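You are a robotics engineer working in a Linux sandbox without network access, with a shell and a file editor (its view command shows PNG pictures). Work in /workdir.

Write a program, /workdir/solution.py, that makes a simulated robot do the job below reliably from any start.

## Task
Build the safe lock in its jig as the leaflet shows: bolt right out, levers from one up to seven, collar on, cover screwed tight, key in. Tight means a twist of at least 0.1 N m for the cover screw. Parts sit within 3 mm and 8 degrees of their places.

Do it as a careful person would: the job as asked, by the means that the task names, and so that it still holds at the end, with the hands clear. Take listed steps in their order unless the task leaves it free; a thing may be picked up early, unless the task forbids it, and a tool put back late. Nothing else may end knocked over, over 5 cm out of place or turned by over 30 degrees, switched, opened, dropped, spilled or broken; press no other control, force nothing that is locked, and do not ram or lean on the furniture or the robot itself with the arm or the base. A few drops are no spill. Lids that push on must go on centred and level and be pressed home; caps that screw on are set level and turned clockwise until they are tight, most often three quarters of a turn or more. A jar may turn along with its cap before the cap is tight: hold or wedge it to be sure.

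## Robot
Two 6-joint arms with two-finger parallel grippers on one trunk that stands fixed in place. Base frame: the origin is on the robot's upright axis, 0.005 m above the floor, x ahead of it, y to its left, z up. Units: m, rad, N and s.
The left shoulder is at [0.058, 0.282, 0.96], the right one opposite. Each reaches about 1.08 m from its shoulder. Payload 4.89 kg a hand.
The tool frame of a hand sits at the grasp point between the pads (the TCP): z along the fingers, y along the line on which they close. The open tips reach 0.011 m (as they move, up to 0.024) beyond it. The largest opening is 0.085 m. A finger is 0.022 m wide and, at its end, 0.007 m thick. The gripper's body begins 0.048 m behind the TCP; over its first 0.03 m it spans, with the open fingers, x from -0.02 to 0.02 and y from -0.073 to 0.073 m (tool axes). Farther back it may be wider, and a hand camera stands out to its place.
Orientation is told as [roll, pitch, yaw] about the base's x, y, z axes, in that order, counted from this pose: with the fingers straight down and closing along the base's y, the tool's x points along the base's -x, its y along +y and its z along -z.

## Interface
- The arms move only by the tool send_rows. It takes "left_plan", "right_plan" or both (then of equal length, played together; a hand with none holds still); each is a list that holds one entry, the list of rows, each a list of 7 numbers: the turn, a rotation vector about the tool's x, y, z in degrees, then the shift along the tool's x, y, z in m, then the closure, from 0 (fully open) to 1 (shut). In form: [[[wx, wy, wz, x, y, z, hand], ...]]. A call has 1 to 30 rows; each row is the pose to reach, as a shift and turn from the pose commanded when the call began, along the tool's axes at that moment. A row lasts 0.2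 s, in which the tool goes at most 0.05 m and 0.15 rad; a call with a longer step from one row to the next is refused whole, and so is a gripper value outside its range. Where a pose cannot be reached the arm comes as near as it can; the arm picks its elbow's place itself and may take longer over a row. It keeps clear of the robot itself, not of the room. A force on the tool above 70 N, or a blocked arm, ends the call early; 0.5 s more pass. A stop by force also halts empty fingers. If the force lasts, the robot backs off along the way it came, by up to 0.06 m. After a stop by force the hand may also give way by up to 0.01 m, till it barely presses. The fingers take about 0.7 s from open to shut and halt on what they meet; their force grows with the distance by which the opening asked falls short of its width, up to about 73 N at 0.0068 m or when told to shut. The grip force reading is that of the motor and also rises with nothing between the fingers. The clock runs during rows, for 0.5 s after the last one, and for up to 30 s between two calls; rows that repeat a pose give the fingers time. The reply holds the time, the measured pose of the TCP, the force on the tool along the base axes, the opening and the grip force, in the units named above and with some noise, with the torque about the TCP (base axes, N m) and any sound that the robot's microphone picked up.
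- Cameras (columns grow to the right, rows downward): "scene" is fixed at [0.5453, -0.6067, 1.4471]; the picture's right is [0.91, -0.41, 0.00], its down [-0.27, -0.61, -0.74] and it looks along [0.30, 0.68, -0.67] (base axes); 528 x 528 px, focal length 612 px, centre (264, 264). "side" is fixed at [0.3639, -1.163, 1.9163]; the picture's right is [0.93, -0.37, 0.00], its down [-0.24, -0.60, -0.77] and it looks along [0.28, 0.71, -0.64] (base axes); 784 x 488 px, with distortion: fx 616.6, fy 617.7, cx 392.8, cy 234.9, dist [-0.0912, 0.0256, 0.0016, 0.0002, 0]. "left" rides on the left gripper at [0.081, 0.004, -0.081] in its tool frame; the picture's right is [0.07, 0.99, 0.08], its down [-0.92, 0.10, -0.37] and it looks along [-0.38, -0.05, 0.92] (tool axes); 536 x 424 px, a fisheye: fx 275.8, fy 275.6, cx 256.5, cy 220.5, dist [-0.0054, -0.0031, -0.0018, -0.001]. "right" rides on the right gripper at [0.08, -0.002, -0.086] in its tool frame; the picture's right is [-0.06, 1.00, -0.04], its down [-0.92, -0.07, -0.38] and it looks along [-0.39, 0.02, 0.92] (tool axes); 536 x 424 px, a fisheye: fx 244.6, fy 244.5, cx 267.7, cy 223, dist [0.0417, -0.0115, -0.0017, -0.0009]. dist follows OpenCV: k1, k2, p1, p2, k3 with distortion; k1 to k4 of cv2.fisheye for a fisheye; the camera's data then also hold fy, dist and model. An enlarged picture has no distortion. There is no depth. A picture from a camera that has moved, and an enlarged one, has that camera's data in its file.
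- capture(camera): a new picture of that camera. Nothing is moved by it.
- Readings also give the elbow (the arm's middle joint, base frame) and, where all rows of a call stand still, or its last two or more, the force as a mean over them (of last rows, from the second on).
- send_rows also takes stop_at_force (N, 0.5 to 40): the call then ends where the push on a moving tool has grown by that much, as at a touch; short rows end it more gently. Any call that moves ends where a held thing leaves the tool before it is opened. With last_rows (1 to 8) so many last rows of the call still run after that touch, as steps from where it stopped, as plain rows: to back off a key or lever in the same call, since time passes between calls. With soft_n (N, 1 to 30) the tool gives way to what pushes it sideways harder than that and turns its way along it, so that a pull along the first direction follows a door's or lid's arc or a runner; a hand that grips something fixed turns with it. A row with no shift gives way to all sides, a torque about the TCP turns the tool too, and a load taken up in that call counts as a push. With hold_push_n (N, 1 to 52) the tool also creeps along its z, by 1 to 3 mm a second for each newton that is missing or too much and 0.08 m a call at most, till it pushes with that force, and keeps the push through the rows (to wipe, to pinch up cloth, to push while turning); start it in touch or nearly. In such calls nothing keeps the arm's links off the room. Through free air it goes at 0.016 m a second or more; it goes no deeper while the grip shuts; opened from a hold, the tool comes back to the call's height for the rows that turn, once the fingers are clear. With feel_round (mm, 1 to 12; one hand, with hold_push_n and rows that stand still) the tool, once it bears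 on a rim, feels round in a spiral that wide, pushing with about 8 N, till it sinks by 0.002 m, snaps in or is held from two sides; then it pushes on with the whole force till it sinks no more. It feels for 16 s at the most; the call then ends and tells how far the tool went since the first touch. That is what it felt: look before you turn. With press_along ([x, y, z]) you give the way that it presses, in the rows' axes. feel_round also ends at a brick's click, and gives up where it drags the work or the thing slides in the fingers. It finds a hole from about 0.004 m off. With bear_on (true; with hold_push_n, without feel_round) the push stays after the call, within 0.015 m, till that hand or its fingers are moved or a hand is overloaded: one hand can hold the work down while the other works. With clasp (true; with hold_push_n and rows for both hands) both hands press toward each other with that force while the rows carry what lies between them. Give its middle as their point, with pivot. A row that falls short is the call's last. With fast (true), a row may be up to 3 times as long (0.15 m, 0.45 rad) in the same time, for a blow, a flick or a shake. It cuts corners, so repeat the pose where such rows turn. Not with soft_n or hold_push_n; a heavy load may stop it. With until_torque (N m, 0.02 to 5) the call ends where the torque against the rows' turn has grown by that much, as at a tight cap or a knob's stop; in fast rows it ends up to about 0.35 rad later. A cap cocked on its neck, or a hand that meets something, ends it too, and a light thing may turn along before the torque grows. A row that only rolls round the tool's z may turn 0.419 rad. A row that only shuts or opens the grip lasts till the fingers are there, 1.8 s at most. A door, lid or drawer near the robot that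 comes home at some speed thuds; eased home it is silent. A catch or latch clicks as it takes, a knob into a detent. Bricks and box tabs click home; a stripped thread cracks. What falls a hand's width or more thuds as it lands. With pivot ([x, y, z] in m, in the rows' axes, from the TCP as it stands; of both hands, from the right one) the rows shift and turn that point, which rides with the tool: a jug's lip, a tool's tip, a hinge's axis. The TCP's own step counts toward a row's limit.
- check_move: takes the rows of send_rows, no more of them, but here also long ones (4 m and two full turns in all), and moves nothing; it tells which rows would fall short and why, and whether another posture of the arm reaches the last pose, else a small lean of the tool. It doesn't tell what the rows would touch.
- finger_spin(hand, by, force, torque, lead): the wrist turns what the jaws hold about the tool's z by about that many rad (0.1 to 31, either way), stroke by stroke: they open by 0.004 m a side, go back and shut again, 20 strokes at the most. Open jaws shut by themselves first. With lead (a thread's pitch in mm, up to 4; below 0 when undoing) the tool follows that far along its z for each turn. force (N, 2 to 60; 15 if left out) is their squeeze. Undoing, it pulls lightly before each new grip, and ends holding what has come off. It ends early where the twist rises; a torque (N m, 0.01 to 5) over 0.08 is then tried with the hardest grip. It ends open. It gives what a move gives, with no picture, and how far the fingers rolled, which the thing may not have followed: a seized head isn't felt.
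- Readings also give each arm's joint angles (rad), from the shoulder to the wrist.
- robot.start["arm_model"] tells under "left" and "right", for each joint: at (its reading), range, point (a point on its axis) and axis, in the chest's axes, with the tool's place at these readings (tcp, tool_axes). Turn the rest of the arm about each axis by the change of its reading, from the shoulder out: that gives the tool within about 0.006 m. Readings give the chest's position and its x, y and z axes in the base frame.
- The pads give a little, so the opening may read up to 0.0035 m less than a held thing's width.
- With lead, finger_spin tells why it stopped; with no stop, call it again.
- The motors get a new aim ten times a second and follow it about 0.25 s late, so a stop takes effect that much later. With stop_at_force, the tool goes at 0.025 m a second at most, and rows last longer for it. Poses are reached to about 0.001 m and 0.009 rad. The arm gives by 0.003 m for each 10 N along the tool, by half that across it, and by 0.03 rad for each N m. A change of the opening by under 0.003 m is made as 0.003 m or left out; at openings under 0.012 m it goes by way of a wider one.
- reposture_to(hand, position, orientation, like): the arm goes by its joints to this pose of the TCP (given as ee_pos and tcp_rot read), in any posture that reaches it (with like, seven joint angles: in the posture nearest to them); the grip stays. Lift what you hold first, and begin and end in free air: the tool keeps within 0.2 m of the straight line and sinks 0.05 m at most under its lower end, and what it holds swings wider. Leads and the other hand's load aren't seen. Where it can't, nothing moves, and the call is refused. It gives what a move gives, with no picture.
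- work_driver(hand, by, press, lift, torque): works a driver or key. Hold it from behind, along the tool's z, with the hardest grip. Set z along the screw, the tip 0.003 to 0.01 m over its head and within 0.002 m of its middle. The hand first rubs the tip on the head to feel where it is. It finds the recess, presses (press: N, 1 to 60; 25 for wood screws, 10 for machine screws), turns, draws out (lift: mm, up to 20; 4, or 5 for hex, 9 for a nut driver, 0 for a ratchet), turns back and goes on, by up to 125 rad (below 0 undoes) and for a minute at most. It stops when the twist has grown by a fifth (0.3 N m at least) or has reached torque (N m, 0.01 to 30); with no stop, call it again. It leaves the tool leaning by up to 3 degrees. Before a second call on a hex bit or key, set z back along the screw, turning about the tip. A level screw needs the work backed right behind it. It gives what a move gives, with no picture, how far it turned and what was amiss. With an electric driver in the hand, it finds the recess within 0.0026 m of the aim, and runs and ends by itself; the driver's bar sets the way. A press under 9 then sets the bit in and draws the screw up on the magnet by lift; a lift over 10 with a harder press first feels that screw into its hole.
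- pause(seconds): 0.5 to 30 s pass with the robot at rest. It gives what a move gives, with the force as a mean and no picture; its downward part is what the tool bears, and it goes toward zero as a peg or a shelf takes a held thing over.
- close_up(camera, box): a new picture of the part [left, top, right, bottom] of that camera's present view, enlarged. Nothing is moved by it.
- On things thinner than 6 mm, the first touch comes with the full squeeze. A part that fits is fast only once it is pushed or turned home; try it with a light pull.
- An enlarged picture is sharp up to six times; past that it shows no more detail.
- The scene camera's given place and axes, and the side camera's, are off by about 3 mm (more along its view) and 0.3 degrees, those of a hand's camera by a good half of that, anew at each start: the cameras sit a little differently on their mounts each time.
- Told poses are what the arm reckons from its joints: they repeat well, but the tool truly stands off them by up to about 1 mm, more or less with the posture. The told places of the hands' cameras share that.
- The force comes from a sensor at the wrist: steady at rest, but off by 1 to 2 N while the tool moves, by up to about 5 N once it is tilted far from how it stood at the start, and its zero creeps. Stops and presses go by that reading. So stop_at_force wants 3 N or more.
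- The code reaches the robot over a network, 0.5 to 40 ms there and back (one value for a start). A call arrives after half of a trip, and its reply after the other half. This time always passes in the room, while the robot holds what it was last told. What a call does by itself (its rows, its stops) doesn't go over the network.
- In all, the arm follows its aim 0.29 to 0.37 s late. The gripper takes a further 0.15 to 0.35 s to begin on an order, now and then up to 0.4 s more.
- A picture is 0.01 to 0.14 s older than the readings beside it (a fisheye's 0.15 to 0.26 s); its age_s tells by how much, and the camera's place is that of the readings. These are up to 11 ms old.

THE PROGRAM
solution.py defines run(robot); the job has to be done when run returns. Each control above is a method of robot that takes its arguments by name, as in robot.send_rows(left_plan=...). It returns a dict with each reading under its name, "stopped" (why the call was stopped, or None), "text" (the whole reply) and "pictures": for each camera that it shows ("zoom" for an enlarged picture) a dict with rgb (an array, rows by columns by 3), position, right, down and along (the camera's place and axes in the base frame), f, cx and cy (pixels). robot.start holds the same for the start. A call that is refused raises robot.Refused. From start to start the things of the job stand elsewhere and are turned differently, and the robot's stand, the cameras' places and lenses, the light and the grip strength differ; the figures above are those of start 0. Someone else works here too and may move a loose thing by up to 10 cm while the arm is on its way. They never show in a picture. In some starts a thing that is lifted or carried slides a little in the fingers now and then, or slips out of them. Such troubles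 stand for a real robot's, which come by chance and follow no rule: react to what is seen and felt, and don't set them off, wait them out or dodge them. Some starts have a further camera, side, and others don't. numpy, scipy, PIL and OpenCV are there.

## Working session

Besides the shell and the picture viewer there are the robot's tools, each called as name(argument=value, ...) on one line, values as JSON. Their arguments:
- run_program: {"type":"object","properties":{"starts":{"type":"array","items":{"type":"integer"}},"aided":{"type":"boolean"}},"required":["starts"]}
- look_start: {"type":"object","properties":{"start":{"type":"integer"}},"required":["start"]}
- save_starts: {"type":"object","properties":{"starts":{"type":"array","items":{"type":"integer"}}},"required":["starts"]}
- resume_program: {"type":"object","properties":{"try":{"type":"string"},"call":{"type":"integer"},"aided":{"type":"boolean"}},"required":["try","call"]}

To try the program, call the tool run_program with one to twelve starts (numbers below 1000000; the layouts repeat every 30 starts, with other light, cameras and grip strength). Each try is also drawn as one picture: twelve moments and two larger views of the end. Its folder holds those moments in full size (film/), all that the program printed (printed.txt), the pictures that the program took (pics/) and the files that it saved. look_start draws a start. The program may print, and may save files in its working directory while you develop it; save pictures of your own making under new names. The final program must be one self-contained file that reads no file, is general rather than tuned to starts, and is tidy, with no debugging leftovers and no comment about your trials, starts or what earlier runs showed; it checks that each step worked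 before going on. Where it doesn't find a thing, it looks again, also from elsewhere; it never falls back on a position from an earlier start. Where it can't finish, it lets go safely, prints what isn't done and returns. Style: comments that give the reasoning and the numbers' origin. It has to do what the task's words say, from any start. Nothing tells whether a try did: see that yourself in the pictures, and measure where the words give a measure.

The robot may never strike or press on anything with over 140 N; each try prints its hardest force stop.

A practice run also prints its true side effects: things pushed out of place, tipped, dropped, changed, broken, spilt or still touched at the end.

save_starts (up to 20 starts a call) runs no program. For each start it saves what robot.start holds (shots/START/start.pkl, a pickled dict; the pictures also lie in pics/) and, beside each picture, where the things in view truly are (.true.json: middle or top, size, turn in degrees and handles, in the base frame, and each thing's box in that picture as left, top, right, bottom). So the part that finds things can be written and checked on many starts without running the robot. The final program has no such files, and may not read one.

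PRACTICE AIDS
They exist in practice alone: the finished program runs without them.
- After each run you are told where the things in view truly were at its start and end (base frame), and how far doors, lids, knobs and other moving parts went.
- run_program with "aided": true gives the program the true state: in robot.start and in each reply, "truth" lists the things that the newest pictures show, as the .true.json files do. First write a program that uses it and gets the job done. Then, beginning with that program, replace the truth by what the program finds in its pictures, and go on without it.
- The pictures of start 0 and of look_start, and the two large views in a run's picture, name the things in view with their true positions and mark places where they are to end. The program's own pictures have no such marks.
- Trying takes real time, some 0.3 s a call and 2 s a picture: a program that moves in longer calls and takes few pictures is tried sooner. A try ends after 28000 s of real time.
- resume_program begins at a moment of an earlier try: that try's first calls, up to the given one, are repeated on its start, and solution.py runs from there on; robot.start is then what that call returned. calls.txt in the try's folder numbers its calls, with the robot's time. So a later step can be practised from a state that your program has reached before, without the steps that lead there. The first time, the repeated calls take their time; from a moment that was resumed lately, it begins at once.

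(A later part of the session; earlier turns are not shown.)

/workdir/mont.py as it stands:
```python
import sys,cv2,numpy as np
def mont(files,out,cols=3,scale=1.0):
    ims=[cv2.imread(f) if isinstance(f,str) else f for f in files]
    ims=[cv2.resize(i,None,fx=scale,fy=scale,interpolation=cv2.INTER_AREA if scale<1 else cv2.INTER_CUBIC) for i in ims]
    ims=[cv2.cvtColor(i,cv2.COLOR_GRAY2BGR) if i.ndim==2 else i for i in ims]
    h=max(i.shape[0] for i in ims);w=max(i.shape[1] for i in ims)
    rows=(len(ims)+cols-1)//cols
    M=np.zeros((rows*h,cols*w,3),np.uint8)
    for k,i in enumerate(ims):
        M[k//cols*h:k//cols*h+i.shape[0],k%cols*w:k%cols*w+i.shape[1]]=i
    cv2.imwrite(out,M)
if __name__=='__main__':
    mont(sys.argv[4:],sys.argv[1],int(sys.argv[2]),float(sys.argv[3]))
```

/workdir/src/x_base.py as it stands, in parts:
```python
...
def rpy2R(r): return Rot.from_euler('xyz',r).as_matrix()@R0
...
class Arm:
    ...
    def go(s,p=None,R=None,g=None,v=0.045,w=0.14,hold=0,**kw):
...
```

View /workdir/v/m.png

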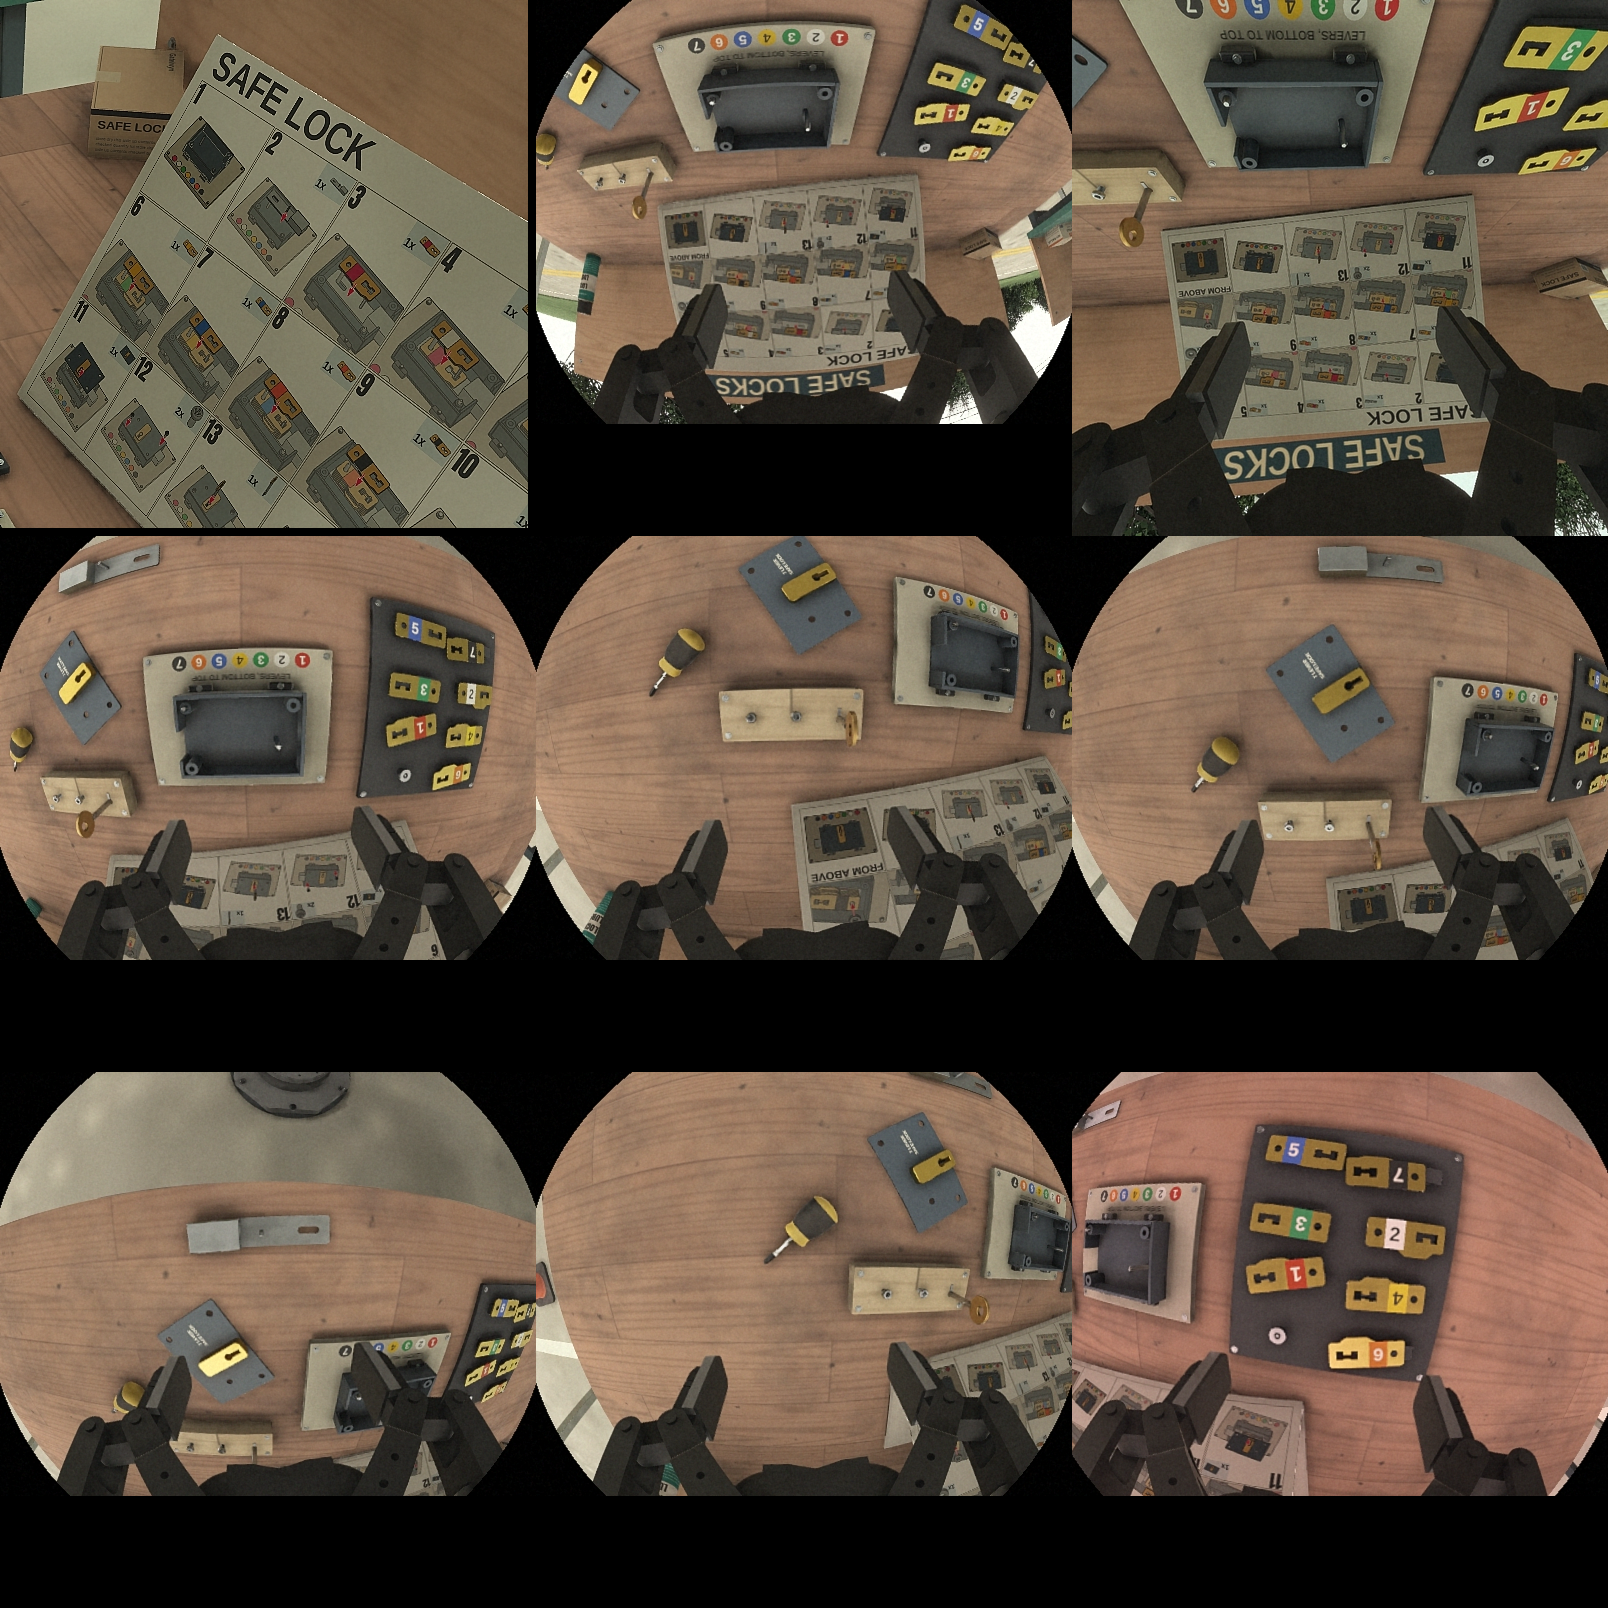

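```bash
cd /workdir; cat >> src/x_base.py <<'E'
def project(c,P):
    P=np.asarray(P,float);d=P-np.asarray(c['position'])
    x=d@np.asarray(c['right']);y=d@np.asarray(c['down']);z=d@np.asarray(c['along'])
    fy=c.get('fy',c['f']);m=c.get('model')
    if m=='fisheye':
        r=np.hypot(x,y)+1e-12;t=np.arctan2(r,z);k=c['dist'];t2=t*t
        s=t*(1+t2*(k[0]+t2*(k[1]+t2*(k[2]+t2*k[3]))))/r;a=x*s;b=y*s
    else:
        a=x/z;b=y/z
        if m=='radial':
            k=c['dist'];r2=a*a+b*b;s=1+r2*(k[0]+r2*(k[1]+r2*k[4]))
            a,b=a*s+2*k[2]*a*b+k[3]*(r2+2*a*a),b*s+k[2]*(r2+2*b*b)+2*k[3]*a*b
    return np.stack([c['f']*a+c['cx'],fy*b+c['cy']],-1)
def camnow(arm):
    c0=arm.r.start['pictures'][arm.n];p0=np.array(arm.r.start[arm.n+'_ee_pos']);Q=arm.mR@rpy2R(arm.r.start[arm.n+'_tcp_rot']).T
    c=dict(c0);c['position']=arm.mp+Q@(c0['position']-p0)
    for k in('right','down','along'):c[k]=Q@c0[k]
    return c
def zoom(arm,P,rad):
    c=camnow(arm);uv=project(c,P);h=c['f']*rad/np.linalg.norm(np.array(P)-c['position'])
    box=[int(max(0,uv[0]-h)),int(max(0,uv[1]-h)),int(min(536,uv[0]+h)),int(min(424,uv[1]+h))]
    o=arm.r.close_up(camera=arm.n,box=box);z=o['pictures']['zoom'];print(box,o['text'],z['along'],z['f'],z['cx'],z['cy'],z['rgb'].shape);return z
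E
cat > src/x1.py <<'E'
def run(robot):
    L=Arm(robot,'left');Rr=Arm(robot,'right')
    o=Rr.go([0.80,-0.05,1.08],rpy2R([0,-0.95,0.1]),hold=2)
    a=np.radians(-85);u=np.array([np.cos(a),np.sin(a),0])
    c=np.array([1.07,-0.021,0.87])
    robot.capture(camera='right')
    for v,dx in((0.075,0.03),(-0.005,0),(-0.085,-0.04)):
        for s in(-0.15,0,0.15):
            zoom(Rr,c+u*s+[dx,0,v],0.085)
    o=Rr.go([0.80,-0.0,0.86],rpy2R([0,-0.0,0.0]),hold=2);print(Rr.mp)
    robot.capture(camera='right')
    zoom(Rr,[0.80,0.0,0.76],0.075)
    o=Rr.go([0.72,-0.0,0.83],rpy2R([0,-0.4,0.0]),hold=2);print(Rr.mp)
    zoom(Rr,[0.80,0.0,0.76],0.075)
    o=Rr.go([0.80,-0.12,0.84],rpy2R([0,-0.4,1.5]),hold=2);print(Rr.mp)
    zoom(Rr,[0.80,0.0,0.76],0.075)
    o=Rr.go([0.80,-0.24,0.83],rpy2R([0,-0.6,0]),hold=2);print(Rr.mp)
    zoom(Rr,[0.90,-0.22,0.78],0.06)
    zoom(Rr,[0.896,-0.24,0.77],0.02)
    o=Rr.go([0.82,-0.227,0.84],rpy2R([0,0,0]),hold=2);print(Rr.mp)
    zoom(Rr,[0.761,-0.227,0.74],0.075)
    o=Rr.go([0.87,-0.376,0.83],rpy2R([0,0,0]),hold=2);print(Rr.mp)
    zoom(Rr,[0.83,-0.376,0.75],0.055)
    zoom(Rr,[0.90,-0.2,0.79],0.055)
    o=Rr.go([0.68,-0.166,0.83],rpy2R([0,0,0]),hold=2);print(Rr.mp)
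    zoom(Rr,[0.623,-0.166,0.74],0.075)
    o=Rr.go([0.56,-0.166,0.80],rpy2R([0,-0.6,0]),hold=2);print(Rr.mp)
    zoom(Rr,[0.623,-0.166,0.74],0.075)
    zoom(Rr,[0.761,-0.227,0.74],0.075)
    o=L.go([0.66,0.22,0.82],rpy2R([0,-0.6,0]),hold=2)
    zoom(L,[0.735,0.22,0.75],0.08)
    o=L.go([0.87,0.2,0.83],rpy2R([0,0,0]),hold=2)
    zoom(L,[0.81,0.175,0.75],0.055)
    zoom(L,[0.897,0.17,0.755],0.02)
E
cat src/x_base.py src/x1.py > solution.py
```

```text
(no output)
```

run_program(starts=[0], aided=true)

```text
start 0: the program ran to its end; ended at 28 s after 36 calls; force stops 0; side effects: none; picture: runs/003_start0/film.png
truly, at the start (base frame, m): red marked lever middle [0.839, 0.174, 0.755], turned -79.0 degrees; white marked lever middle [0.797, 0.279, 0.755], turned 90.0 degrees; green marked lever middle [0.792, 0.175, 0.755], turned -96.0 degrees; yellow marked lever middle [0.849, 0.266, 0.755], turned -88.0 degrees; blue marked lever middle [0.727, 0.183, 0.755], turned 84.0 degrees; orange marked lever middle [0.905, 0.256, 0.755], turned -82.0 degrees; black marked lever middle [0.74, 0.256, 0.755], turned -88.0 degrees; lever collar middle [0.897, 0.17, 0.755], turned -93.0 degrees; lock bolt middle [0.623, -0.166, 0.747], turned -91.0 degrees; lock cover middle [0.761, -0.227, 0.743], turned -150.0 degrees; safe key middle [0.902, -0.196, 0.786], turned -93.0 degrees; cover screw middle [0.896, -0.24, 0.764], turned -93.0 degrees; cover screw middle [0.894, -0.285, 0.764], turned -93.0 degrees; stubby screwdriver middle [0.83, -0.376, 0.752], turned -51.0 degrees
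truly, at the end (base frame, m): red marked lever middle [0.839, 0.174, 0.755], turned -79.0 degrees; white marked lever middle [0.797, 0.279, 0.755], turned 90.0 degrees; green marked lever middle [0.792, 0.175, 0.755], turned -96.0 degrees; yellow marked lever middle [0.849, 0.266, 0.755], turned -88.0 degrees; blue marked lever middle [0.727, 0.183, 0.755], turned 84.0 degrees; orange marked lever middle [0.905, 0.256, 0.755], turned -82.0 degrees; black marked lever middle [0.74, 0.256, 0.755], turned -88.0 degrees; lever collar middle [0.897, 0.17, 0.755], turned -93.0 degrees; lock bolt middle [0.623, -0.166, 0.747], turned -91.0 degrees; lock cover middle [0.761, -0.227, 0.743], turned -150.0 degrees; safe key middle [0.902, -0.196, 0.786], turned -93.0 degrees; cover screw middle [0.896, -0.24, 0.764], turned -93.0 degrees; cover screw middle [0.894, -0.285, 0.764], turned -93.0 degrees; leaflet middle [1.099, -0.021, 0.878], turned -85.0 degrees; stubby screwdriver middle [0.83, -0.376, 0.752], turned -51.0 degrees
.9 308.6 607.9 (536, 536, 3)
[132, 123, 223, 214] 4.73 times; it has an f, cx and cy of its own [ 0.9677  0.1152 -0.2241] 1156.1 749.3 565.6 (536, 536, 3)
[297, 66, 385, 154] 4.29 times; it has an f, cx and cy of its own [ 0.9677  0.1152 -0.2241] 1050.3 -110.7 840.8 (536, 536, 3)
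[212, 65, 305, 158] 4.55 times; it has an f, cx and cy of its own [ 0.9677  0.1152 -0.2241] 1112.0 317.8 837.7 (536, 536, 3)
[131, 75, 220, 164] 4.23 times; it has an f, cx and cy of its own [ 0.9677  0.1152 -0.2241] 1035.2 737.8 792.8 (536, 536, 3)
[8.002e-01 3.000e-04 8.602e-01]
[175, 133, 356, 315] 2.70 times; it has an f, cx and cy of its own [ 0.3878  0.0174 -0.9215] 659.6 274.8 264.7 (536, 536, 3)
[7.203e-01 2.000e-04 8.303e-01]
[186, 191, 352, 357] 2.82 times; it has an f, cx and cy of its own [ 0.7148  0.0188 -0.6991] 690.8 263.2 98.2 (536, 536, 3)
[ 0.7998 -0.1203  0.8398]
[207, 215, 348, 355] 3.37 times; it has an f, cx and cy of its own [ 0.0345  0.7172 -0.696 ] 823.6 228.4 29.0 (536, 536, 3)
[ 0.8002 -0.2398  0.8302]
[227, 213, 355, 341] 3.75 times; it has an f, cx and cy of its own [ 0.8416  0.0187 -0.5398] 918.1 166.9 39.0 (536, 536, 3)
[247, 246, 290, 289] 8.17 times; it has an f, cx and cy of its own [ 0.8416  0.0187 -0.5399] 1999.5 261.4 -102.9 (536, 536, 3)
[ 0.8203 -0.2267  0.8407]
[162, 54, 358, 249] 2.19 times; it has an f, cx and cy of its own [ 0.3914  0.02   -0.92  ] 536.7 291.5 470.8 (536, 536, 3)
[ 0.8702 -0.3759  0.8308]
[184, 103, 342, 261] 3.04 times; it has an f, cx and cy of its own [ 0.3923  0.0203 -0.9196] 743.6 284.8 412.0 (536, 536, 3)
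[418, 212, 528, 322] 1.87 times; it has an f, cx and cy of its own [ 0.3923  0.0203 -0.9196] 456.5 -316.8 122.0 (536, 536, 3)
[ 0.68   -0.1657  0.8305]
[157, 53, 364, 260] 2.06 times; it has an f, cx and cy of its own [ 0.3919  0.0196 -0.9198] 503.4 289.2 449.3 (536, 536, 3)
[ 0.56   -0.166   0.8001]
[174, 158, 361, 345] 2.53 times; it has an f, cx and cy of its own [ 0.8434  0.0192 -0.5369] 617.7 268.4 180.6 (536, 536, 3)
[168, 244, 279, 355] 4.05 times; it has an f, cx and cy of its own [ 0.8434  0.0192 -0.5369] 991.5 477.2 -85.4 (536, 536, 3)
[155, 150, 365, 360] 2.19 times; it has an f, cx and cy of its own [ 0.8343 -0.0451 -0.5496] 604.9 257.8 172.8 (536, 536, 3)
[135, 53, 319, 236] 2.37 times; it has an f, cx and cy of its own [ 0.3791 -0.0436 -0.9243] 653.2 360.9 496.2 (536, 536, 3)
[186, 245, 243, 302] 7.25 times; it has an f, cx and cy of its own [ 0.3792 -0.0436 -0.9243] 1999.5 586.4 -133.7 (536, 536, 3)
```

```bash
cd /workdir; python3 - <<'E'
import glob,cv2
from mont import mont
z=sorted(glob.glob('runs/003_start0/pics/*zoom.png'))
print(len(z))
mont([cv2.imread(f)[::-1,::-1].copy() for f in z[:9]],'v/m.png',3)
mont(z[9:18],'v/m2.png',3)
mont(z[18:],'v/m3.png',3)
E
```

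```text
23
```

View /workdir/v/m.png

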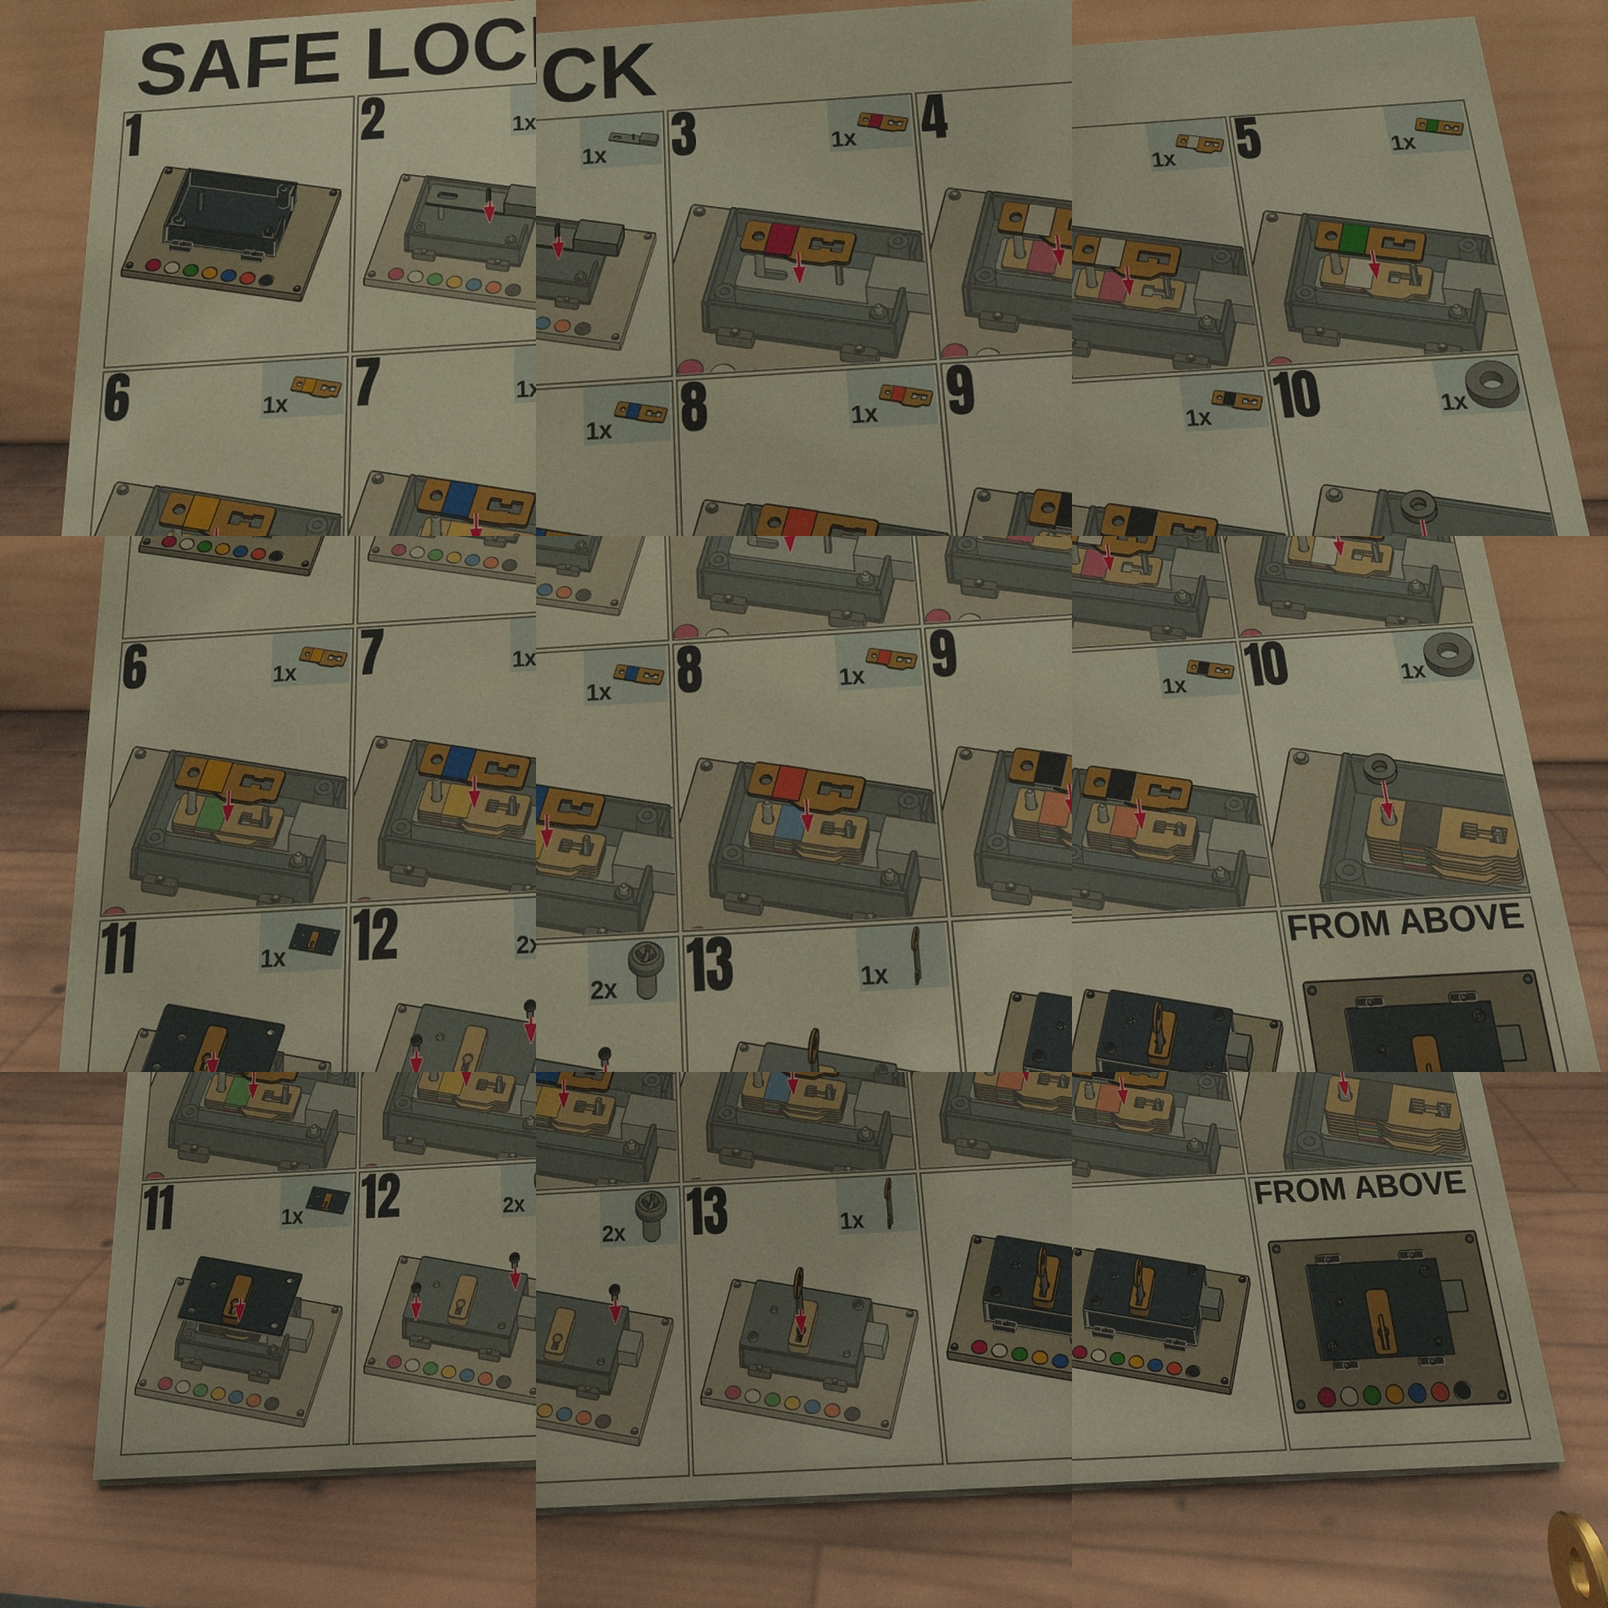

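View /workdir/v/m2.png

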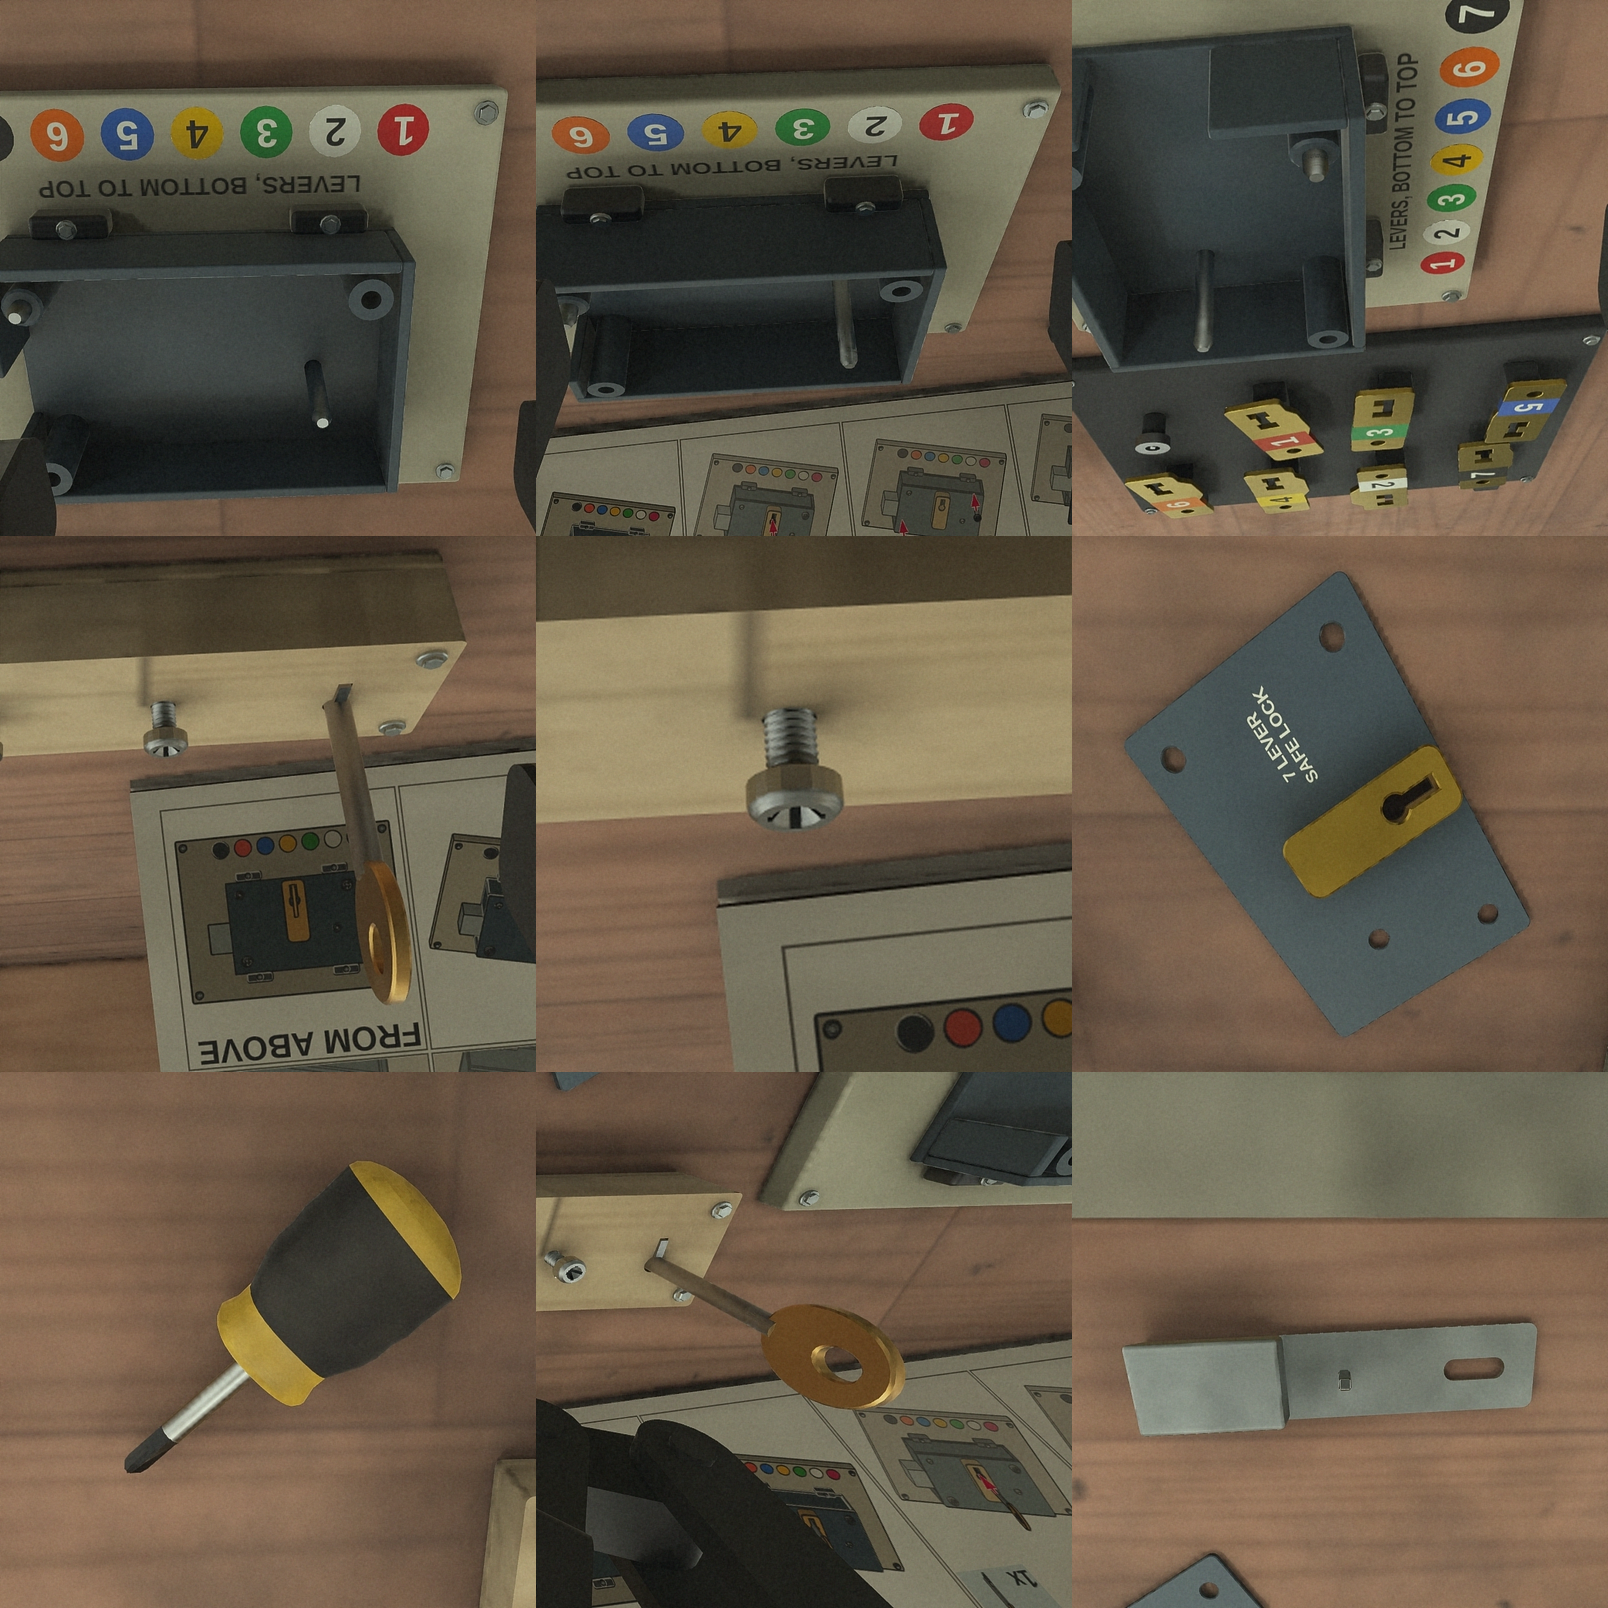

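View /workdir/v/m3.png

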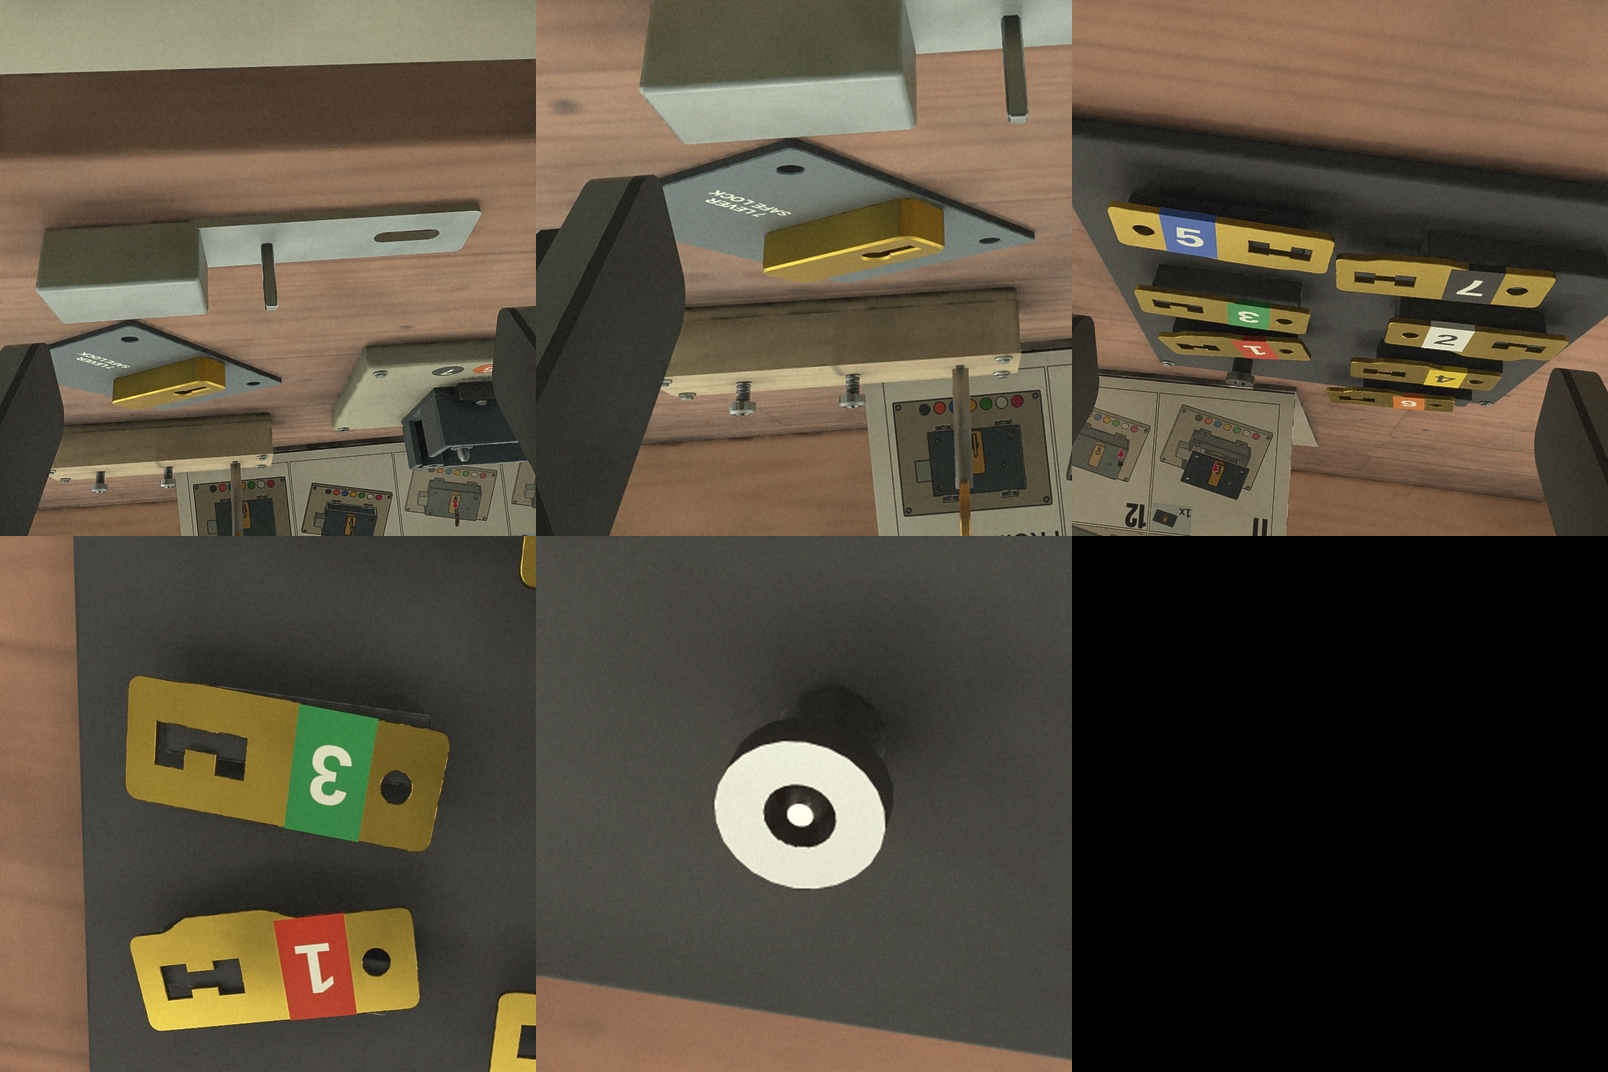

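save_starts(starts=[10,11,12,13,14,15,16,17,18,19,30,31,32,60,61])

```text
shots/10: start.pkl, pics/000_scene.true.json, pics/000_right.true.json, pics/000_left.true.json, pics/000_side.true.json
shots/11: start.pkl, pics/000_scene.true.json, pics/000_right.true.json, pics/000_left.true.json, pics/000_side.true.json
shots/12: start.pkl, pics/000_scene.true.json, pics/000_right.true.json, pics/000_left.true.json, pics/000_side.true.json
shots/13: start.pkl, pics/000_scene.true.json, pics/000_right.true.json, pics/000_left.true.json, pics/000_side.true.json
shots/14: start.pkl, pics/000_scene.true.json, pics/000_right.true.json, pics/000_left.true.json, pics/000_side.true.json
shots/15: start.pkl, pics/000_scene.true.json, pics/000_right.true.json, pics/000_left.true.json, pics/000_side.true.json
shots/16: start.pkl, pics/000_scene.true.json, pics/000_right.true.json, pics/000_left.true.json, pics/000_side.true.json
shots/17: start.pkl, pics/000_scene.true.json, pics/000_right.true.json, pics/000_left.true.json, pics/000_side.true.json
shots/18: start.pkl, pics/000_scene.true.json, pics/000_right.true.json, pics/000_left.true.json, pics/000_side.true.json
shots/19: start.pkl, pics/000_scene.true.json, pics/000_right.true.json, pics/000_left.true.json, pics/000_side.true.json
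shots/30: start.pkl, pics/000_scene.true.json, pics/000_right.true.json, pics/000_left.true.json, pics/000_side.true.json
shots/31: start.pkl, pics/000_scene.true.json, pics/000_right.true.json, pics/000_left.true.json, pics/000_side.true.json
shots/32: start.pkl, pics/000_scene.true.json, pics/000_right.true.json, pics/000_left.true.json, pics/000_side.true.json
shots/60: start.pkl, pics/000_scene.true.json, pics/000_right.true.json, pics/000_left.true.json, pics/000_side.true.json
shots/61: start.pkl, pics/000_scene.true.json, pics/000_right.true.json, pics/000_left.true.json, pics/000_side.true.json
```

```bash
cd /workdir; cat > truth.py <<'E'
import json,glob,numpy as np
def truth(s):
    T={}
    for f in glob.glob(f'/workdir/shots/{s}/pics/*.true.json'):
        for t in json.load(open(f))['things']:
            T[t['name']+str(t['centre'])]=t
    return list(T.values())
E
python3 - <<'E'
from truth import *
import pickle
for s in list(range(20))+[30,31,32,60,61]:
    T=truth(s);g=lambda n:[t for t in T if n in t['name']]
    f=lambda n:' '.join('%s %d'%(t['centre'][:2],t['yaw'])+(' T%d'%t['tilt'] if t['tilt']>0 else '') for t in g(n))
    L=g('marked');P=np.array([t['centre'] for t in L])
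    gap=9
    for i,a in enumerate(L):
        for b in L[:i]:
            if abs(a['centre'][1]-b['centre'][1])<0.04: gap=min(gap,abs(a['centre'][0]-b['centre'][0]))
    print(s,'sz',g('bolt')[0]['size'][0],'z',g('bolt')[0]['foot_top_z'][0],'bolt',f('bolt'),'cov',f('lock cover'),'key',f('key'),'col',f('collar'),'nL',len(L),'tilt',[t['tilt'] for t in L if t['tilt']],'gap %.3f'%gap,'Lreach %.3f'%np.hypot(P[:,0]-.06,P[:,1]-.42).max(), set(t['name'] for t in T if not any(k in t['name'] for k in('lever','cover','key','bolt'))) or '')
E
python3 mont.py v/m.png 4 0.75 shots/{10,11,12,13,14,15,16,17,18,19,30,31}/pics/000_scene.png
```

```text
0 sz 0.132 z 0.735 bolt [0.623, -0.166] -91 cov [0.761, -0.227] -150 key [0.902, -0.196] -93 T2 col [0.897, 0.17] -93 nL 7 tilt [] gap 0.047 Lreach 0.861 {'stubby screwdriver'}
1 sz 0.127 z 0.735 bolt [0.641, -0.224] -103 cov [0.752, -0.252] 79 key [0.916, -0.231] -95 col [0.921, 0.137] -95 nL 7 tilt [14] gap 0.046 Lreach 0.891 
2 sz 0.128 z 0.732 bolt [0.725, -0.045] -68 cov [0.847, -0.086] 96 key [0.941, -0.026] -85 T2 col [0.886, 0.338] -85 nL 7 tilt [] gap 0.049 Lreach 0.818 
3 sz 0.132 z 0.741 bolt [0.664, -0.215] -82 cov [0.757, -0.185] -67 key [0.945, -0.151] -88 T2 col [0.911, 0.213] -88 nL 7 tilt [] gap 0.054 Lreach 0.859 
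4 sz 0.128 z 0.748 bolt [0.615, -0.221] 88 cov [0.751, -0.273] 53 key [0.903, -0.258] -94 col [0.904, 0.11] -94 nL 7 tilt [] gap 0.045 Lreach 0.877 {'stubby screwdriver'}
5 sz 0.126 z 0.734 bolt [0.718, -0.306] -133 cov [0.865, -0.319] 74 key [0.967, -0.288] -95 T2 col [0.977, 0.08] -95 nL 7 tilt [] gap 0.048 Lreach 0.954 
6 sz 0.132 z 0.744 bolt [0.71, -0.218] 66 cov [0.833, -0.246] -65 key [0.941, -0.189] -91 T2 col [0.92, 0.176] -91 nL 7 tilt [] gap 0.047 Lreach 0.871 
7 sz 0.131 z 0.73 bolt [0.687, -0.078] -134 cov [0.834, -0.164] -99 key [0.917, -0.171] -95 col [0.923, 0.196] -95 nL 7 tilt [] gap 0.043 Lreach 0.879 {'stubby screwdriver'}
8 sz 0.13 z 0.735 bolt [0.624, -0.331] 71 cov [0.74, -0.294] 1 key [0.914, -0.251] -96 col [0.927, 0.116] -96 nL 7 tilt [] gap 0.046 Lreach 0.897 {'stubby screwdriver'}
9 sz 0.127 z 0.734 bolt [0.662, -0.333] 155 cov [0.827, -0.321] 41 key [0.924, -0.224] -87 T2 col [0.88, 0.142] -87 nL 7 tilt [] gap 0.051 Lreach 0.833 {'stubby screwdriver'}
10 sz 0.133 z 0.744 bolt [0.653, -0.219] 103 cov [0.776, -0.2] -101 key [0.904, -0.166] -96 T2 col [0.92, 0.199] -96 nL 7 tilt [] gap 0.052 Lreach 0.880 {'stubby screwdriver'}
11 sz 0.124 z 0.741 bolt [0.671, -0.234] -85 cov [0.789, -0.163] -90 key [0.925, -0.096] -84 col [0.861, 0.267] -84 nL 7 tilt [] gap 0.049 Lreach 0.791 {'stubby screwdriver'}
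12 sz 0.13 z 0.741 bolt [0.641, -0.307] 59 cov [0.776, -0.28] -180 key [0.913, -0.186] -92 col [0.9, 0.181] -92 nL 7 tilt [] gap 0.047 Lreach 0.850 {'stubby screwdriver'}
13 sz 0.132 z 0.748 bolt [0.733, -0.133] -102 cov [0.838, -0.27] -73 key [0.956, -0.248] -91 T2 col [0.94, 0.118] -91 nL 7 tilt [] gap 0.048 Lreach 0.905 {'stubby screwdriver'}
14 sz 0.125 z 0.738 bolt [0.676, -0.282] 153 cov [0.67, -0.133] 98 key [0.878, -0.223] -97 T2 col [0.896, 0.145] -97 nL 7 tilt [] gap 0.052 Lreach 0.866 
15 sz 0.126 z 0.749 bolt [0.693, -0.427] 50 cov [0.734, -0.239] -104 key [0.927, -0.202] -86 T2 col [0.875, 0.163] -86 nL 7 tilt [] gap 0.048 Lreach 0.819 
16 sz 0.131 z 0.743 bolt [0.651, -0.33] -3 cov [0.713, -0.213] -70 key [0.911, -0.228] -95 T2 col [0.918, 0.139] -95 nL 7 tilt [] gap 0.049 Lreach 0.881 {'stubby screwdriver'}
17 sz 0.133 z 0.731 bolt [0.674, -0.325] 62 cov [0.824, -0.285] 22 key [0.928, -0.221] -90 T2 col [0.903, 0.144] -90 nL 7 tilt [] gap 0.051 Lreach 0.860 {'stubby screwdriver'}
18 sz 0.131 z 0.748 bolt [0.649, -0.212] 102 cov [0.765, -0.123] -103 key [0.914, -0.094] -89 col [0.884, 0.272] -89 nL 7 tilt [] gap 0.052 Lreach 0.824 
19 sz 0.13 z 0.741 bolt [0.659, -0.197] -98 cov [0.764, -0.277] 123 key [0.893, -0.234] -91 col [0.872, 0.133] -91 nL 7 tilt [] gap 0.050 Lreach 0.833 {'stubby screwdriver'}
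30 sz 0.132 z 0.735 bolt [0.623, -0.166] -91 cov [0.761, -0.227] -150 key [0.902, -0.196] -93 T2 col [0.897, 0.17] -93 nL 7 tilt [] gap 0.047 Lreach 0.861 {'stubby screwdriver'}
31 sz 0.127 z 0.735 bolt [0.641, -0.224] -103 cov [0.752, -0.252] 79 key [0.916, -0.231] -95 col [0.921, 0.137] -95 nL 7 tilt [14] gap 0.046 Lreach 0.891 {'stubby screwdriver'}
32 sz 0.128 z 0.732 bolt [0.725, -0.045] -68 cov [0.847, -0.086] 96 key [0.941, -0.026] -85 T2 col [0.886, 0.338] -85 nL 7 tilt [] gap 0.049 Lreach 0.818 {'stubby screwdriver'}
60 sz 0.132 z 0.735 bolt [0.623, -0.166] -91 cov [0.761, -0.227] -150 key [0.902, -0.196] -93 T2 col [0.897, 0.17] -93 nL 7 tilt [] gap 0.047 Lreach 0.861 {'stubby screwdriver'}
61 sz 0.127 z 0.735 bolt [0.641, -0.224] -103 cov [0.752, -0.252] 79 key [0.916, -0.231] -95 col [0.921, 0.137] -95 nL 7 tilt [14] gap 0.046 Lreach 0.891 
```

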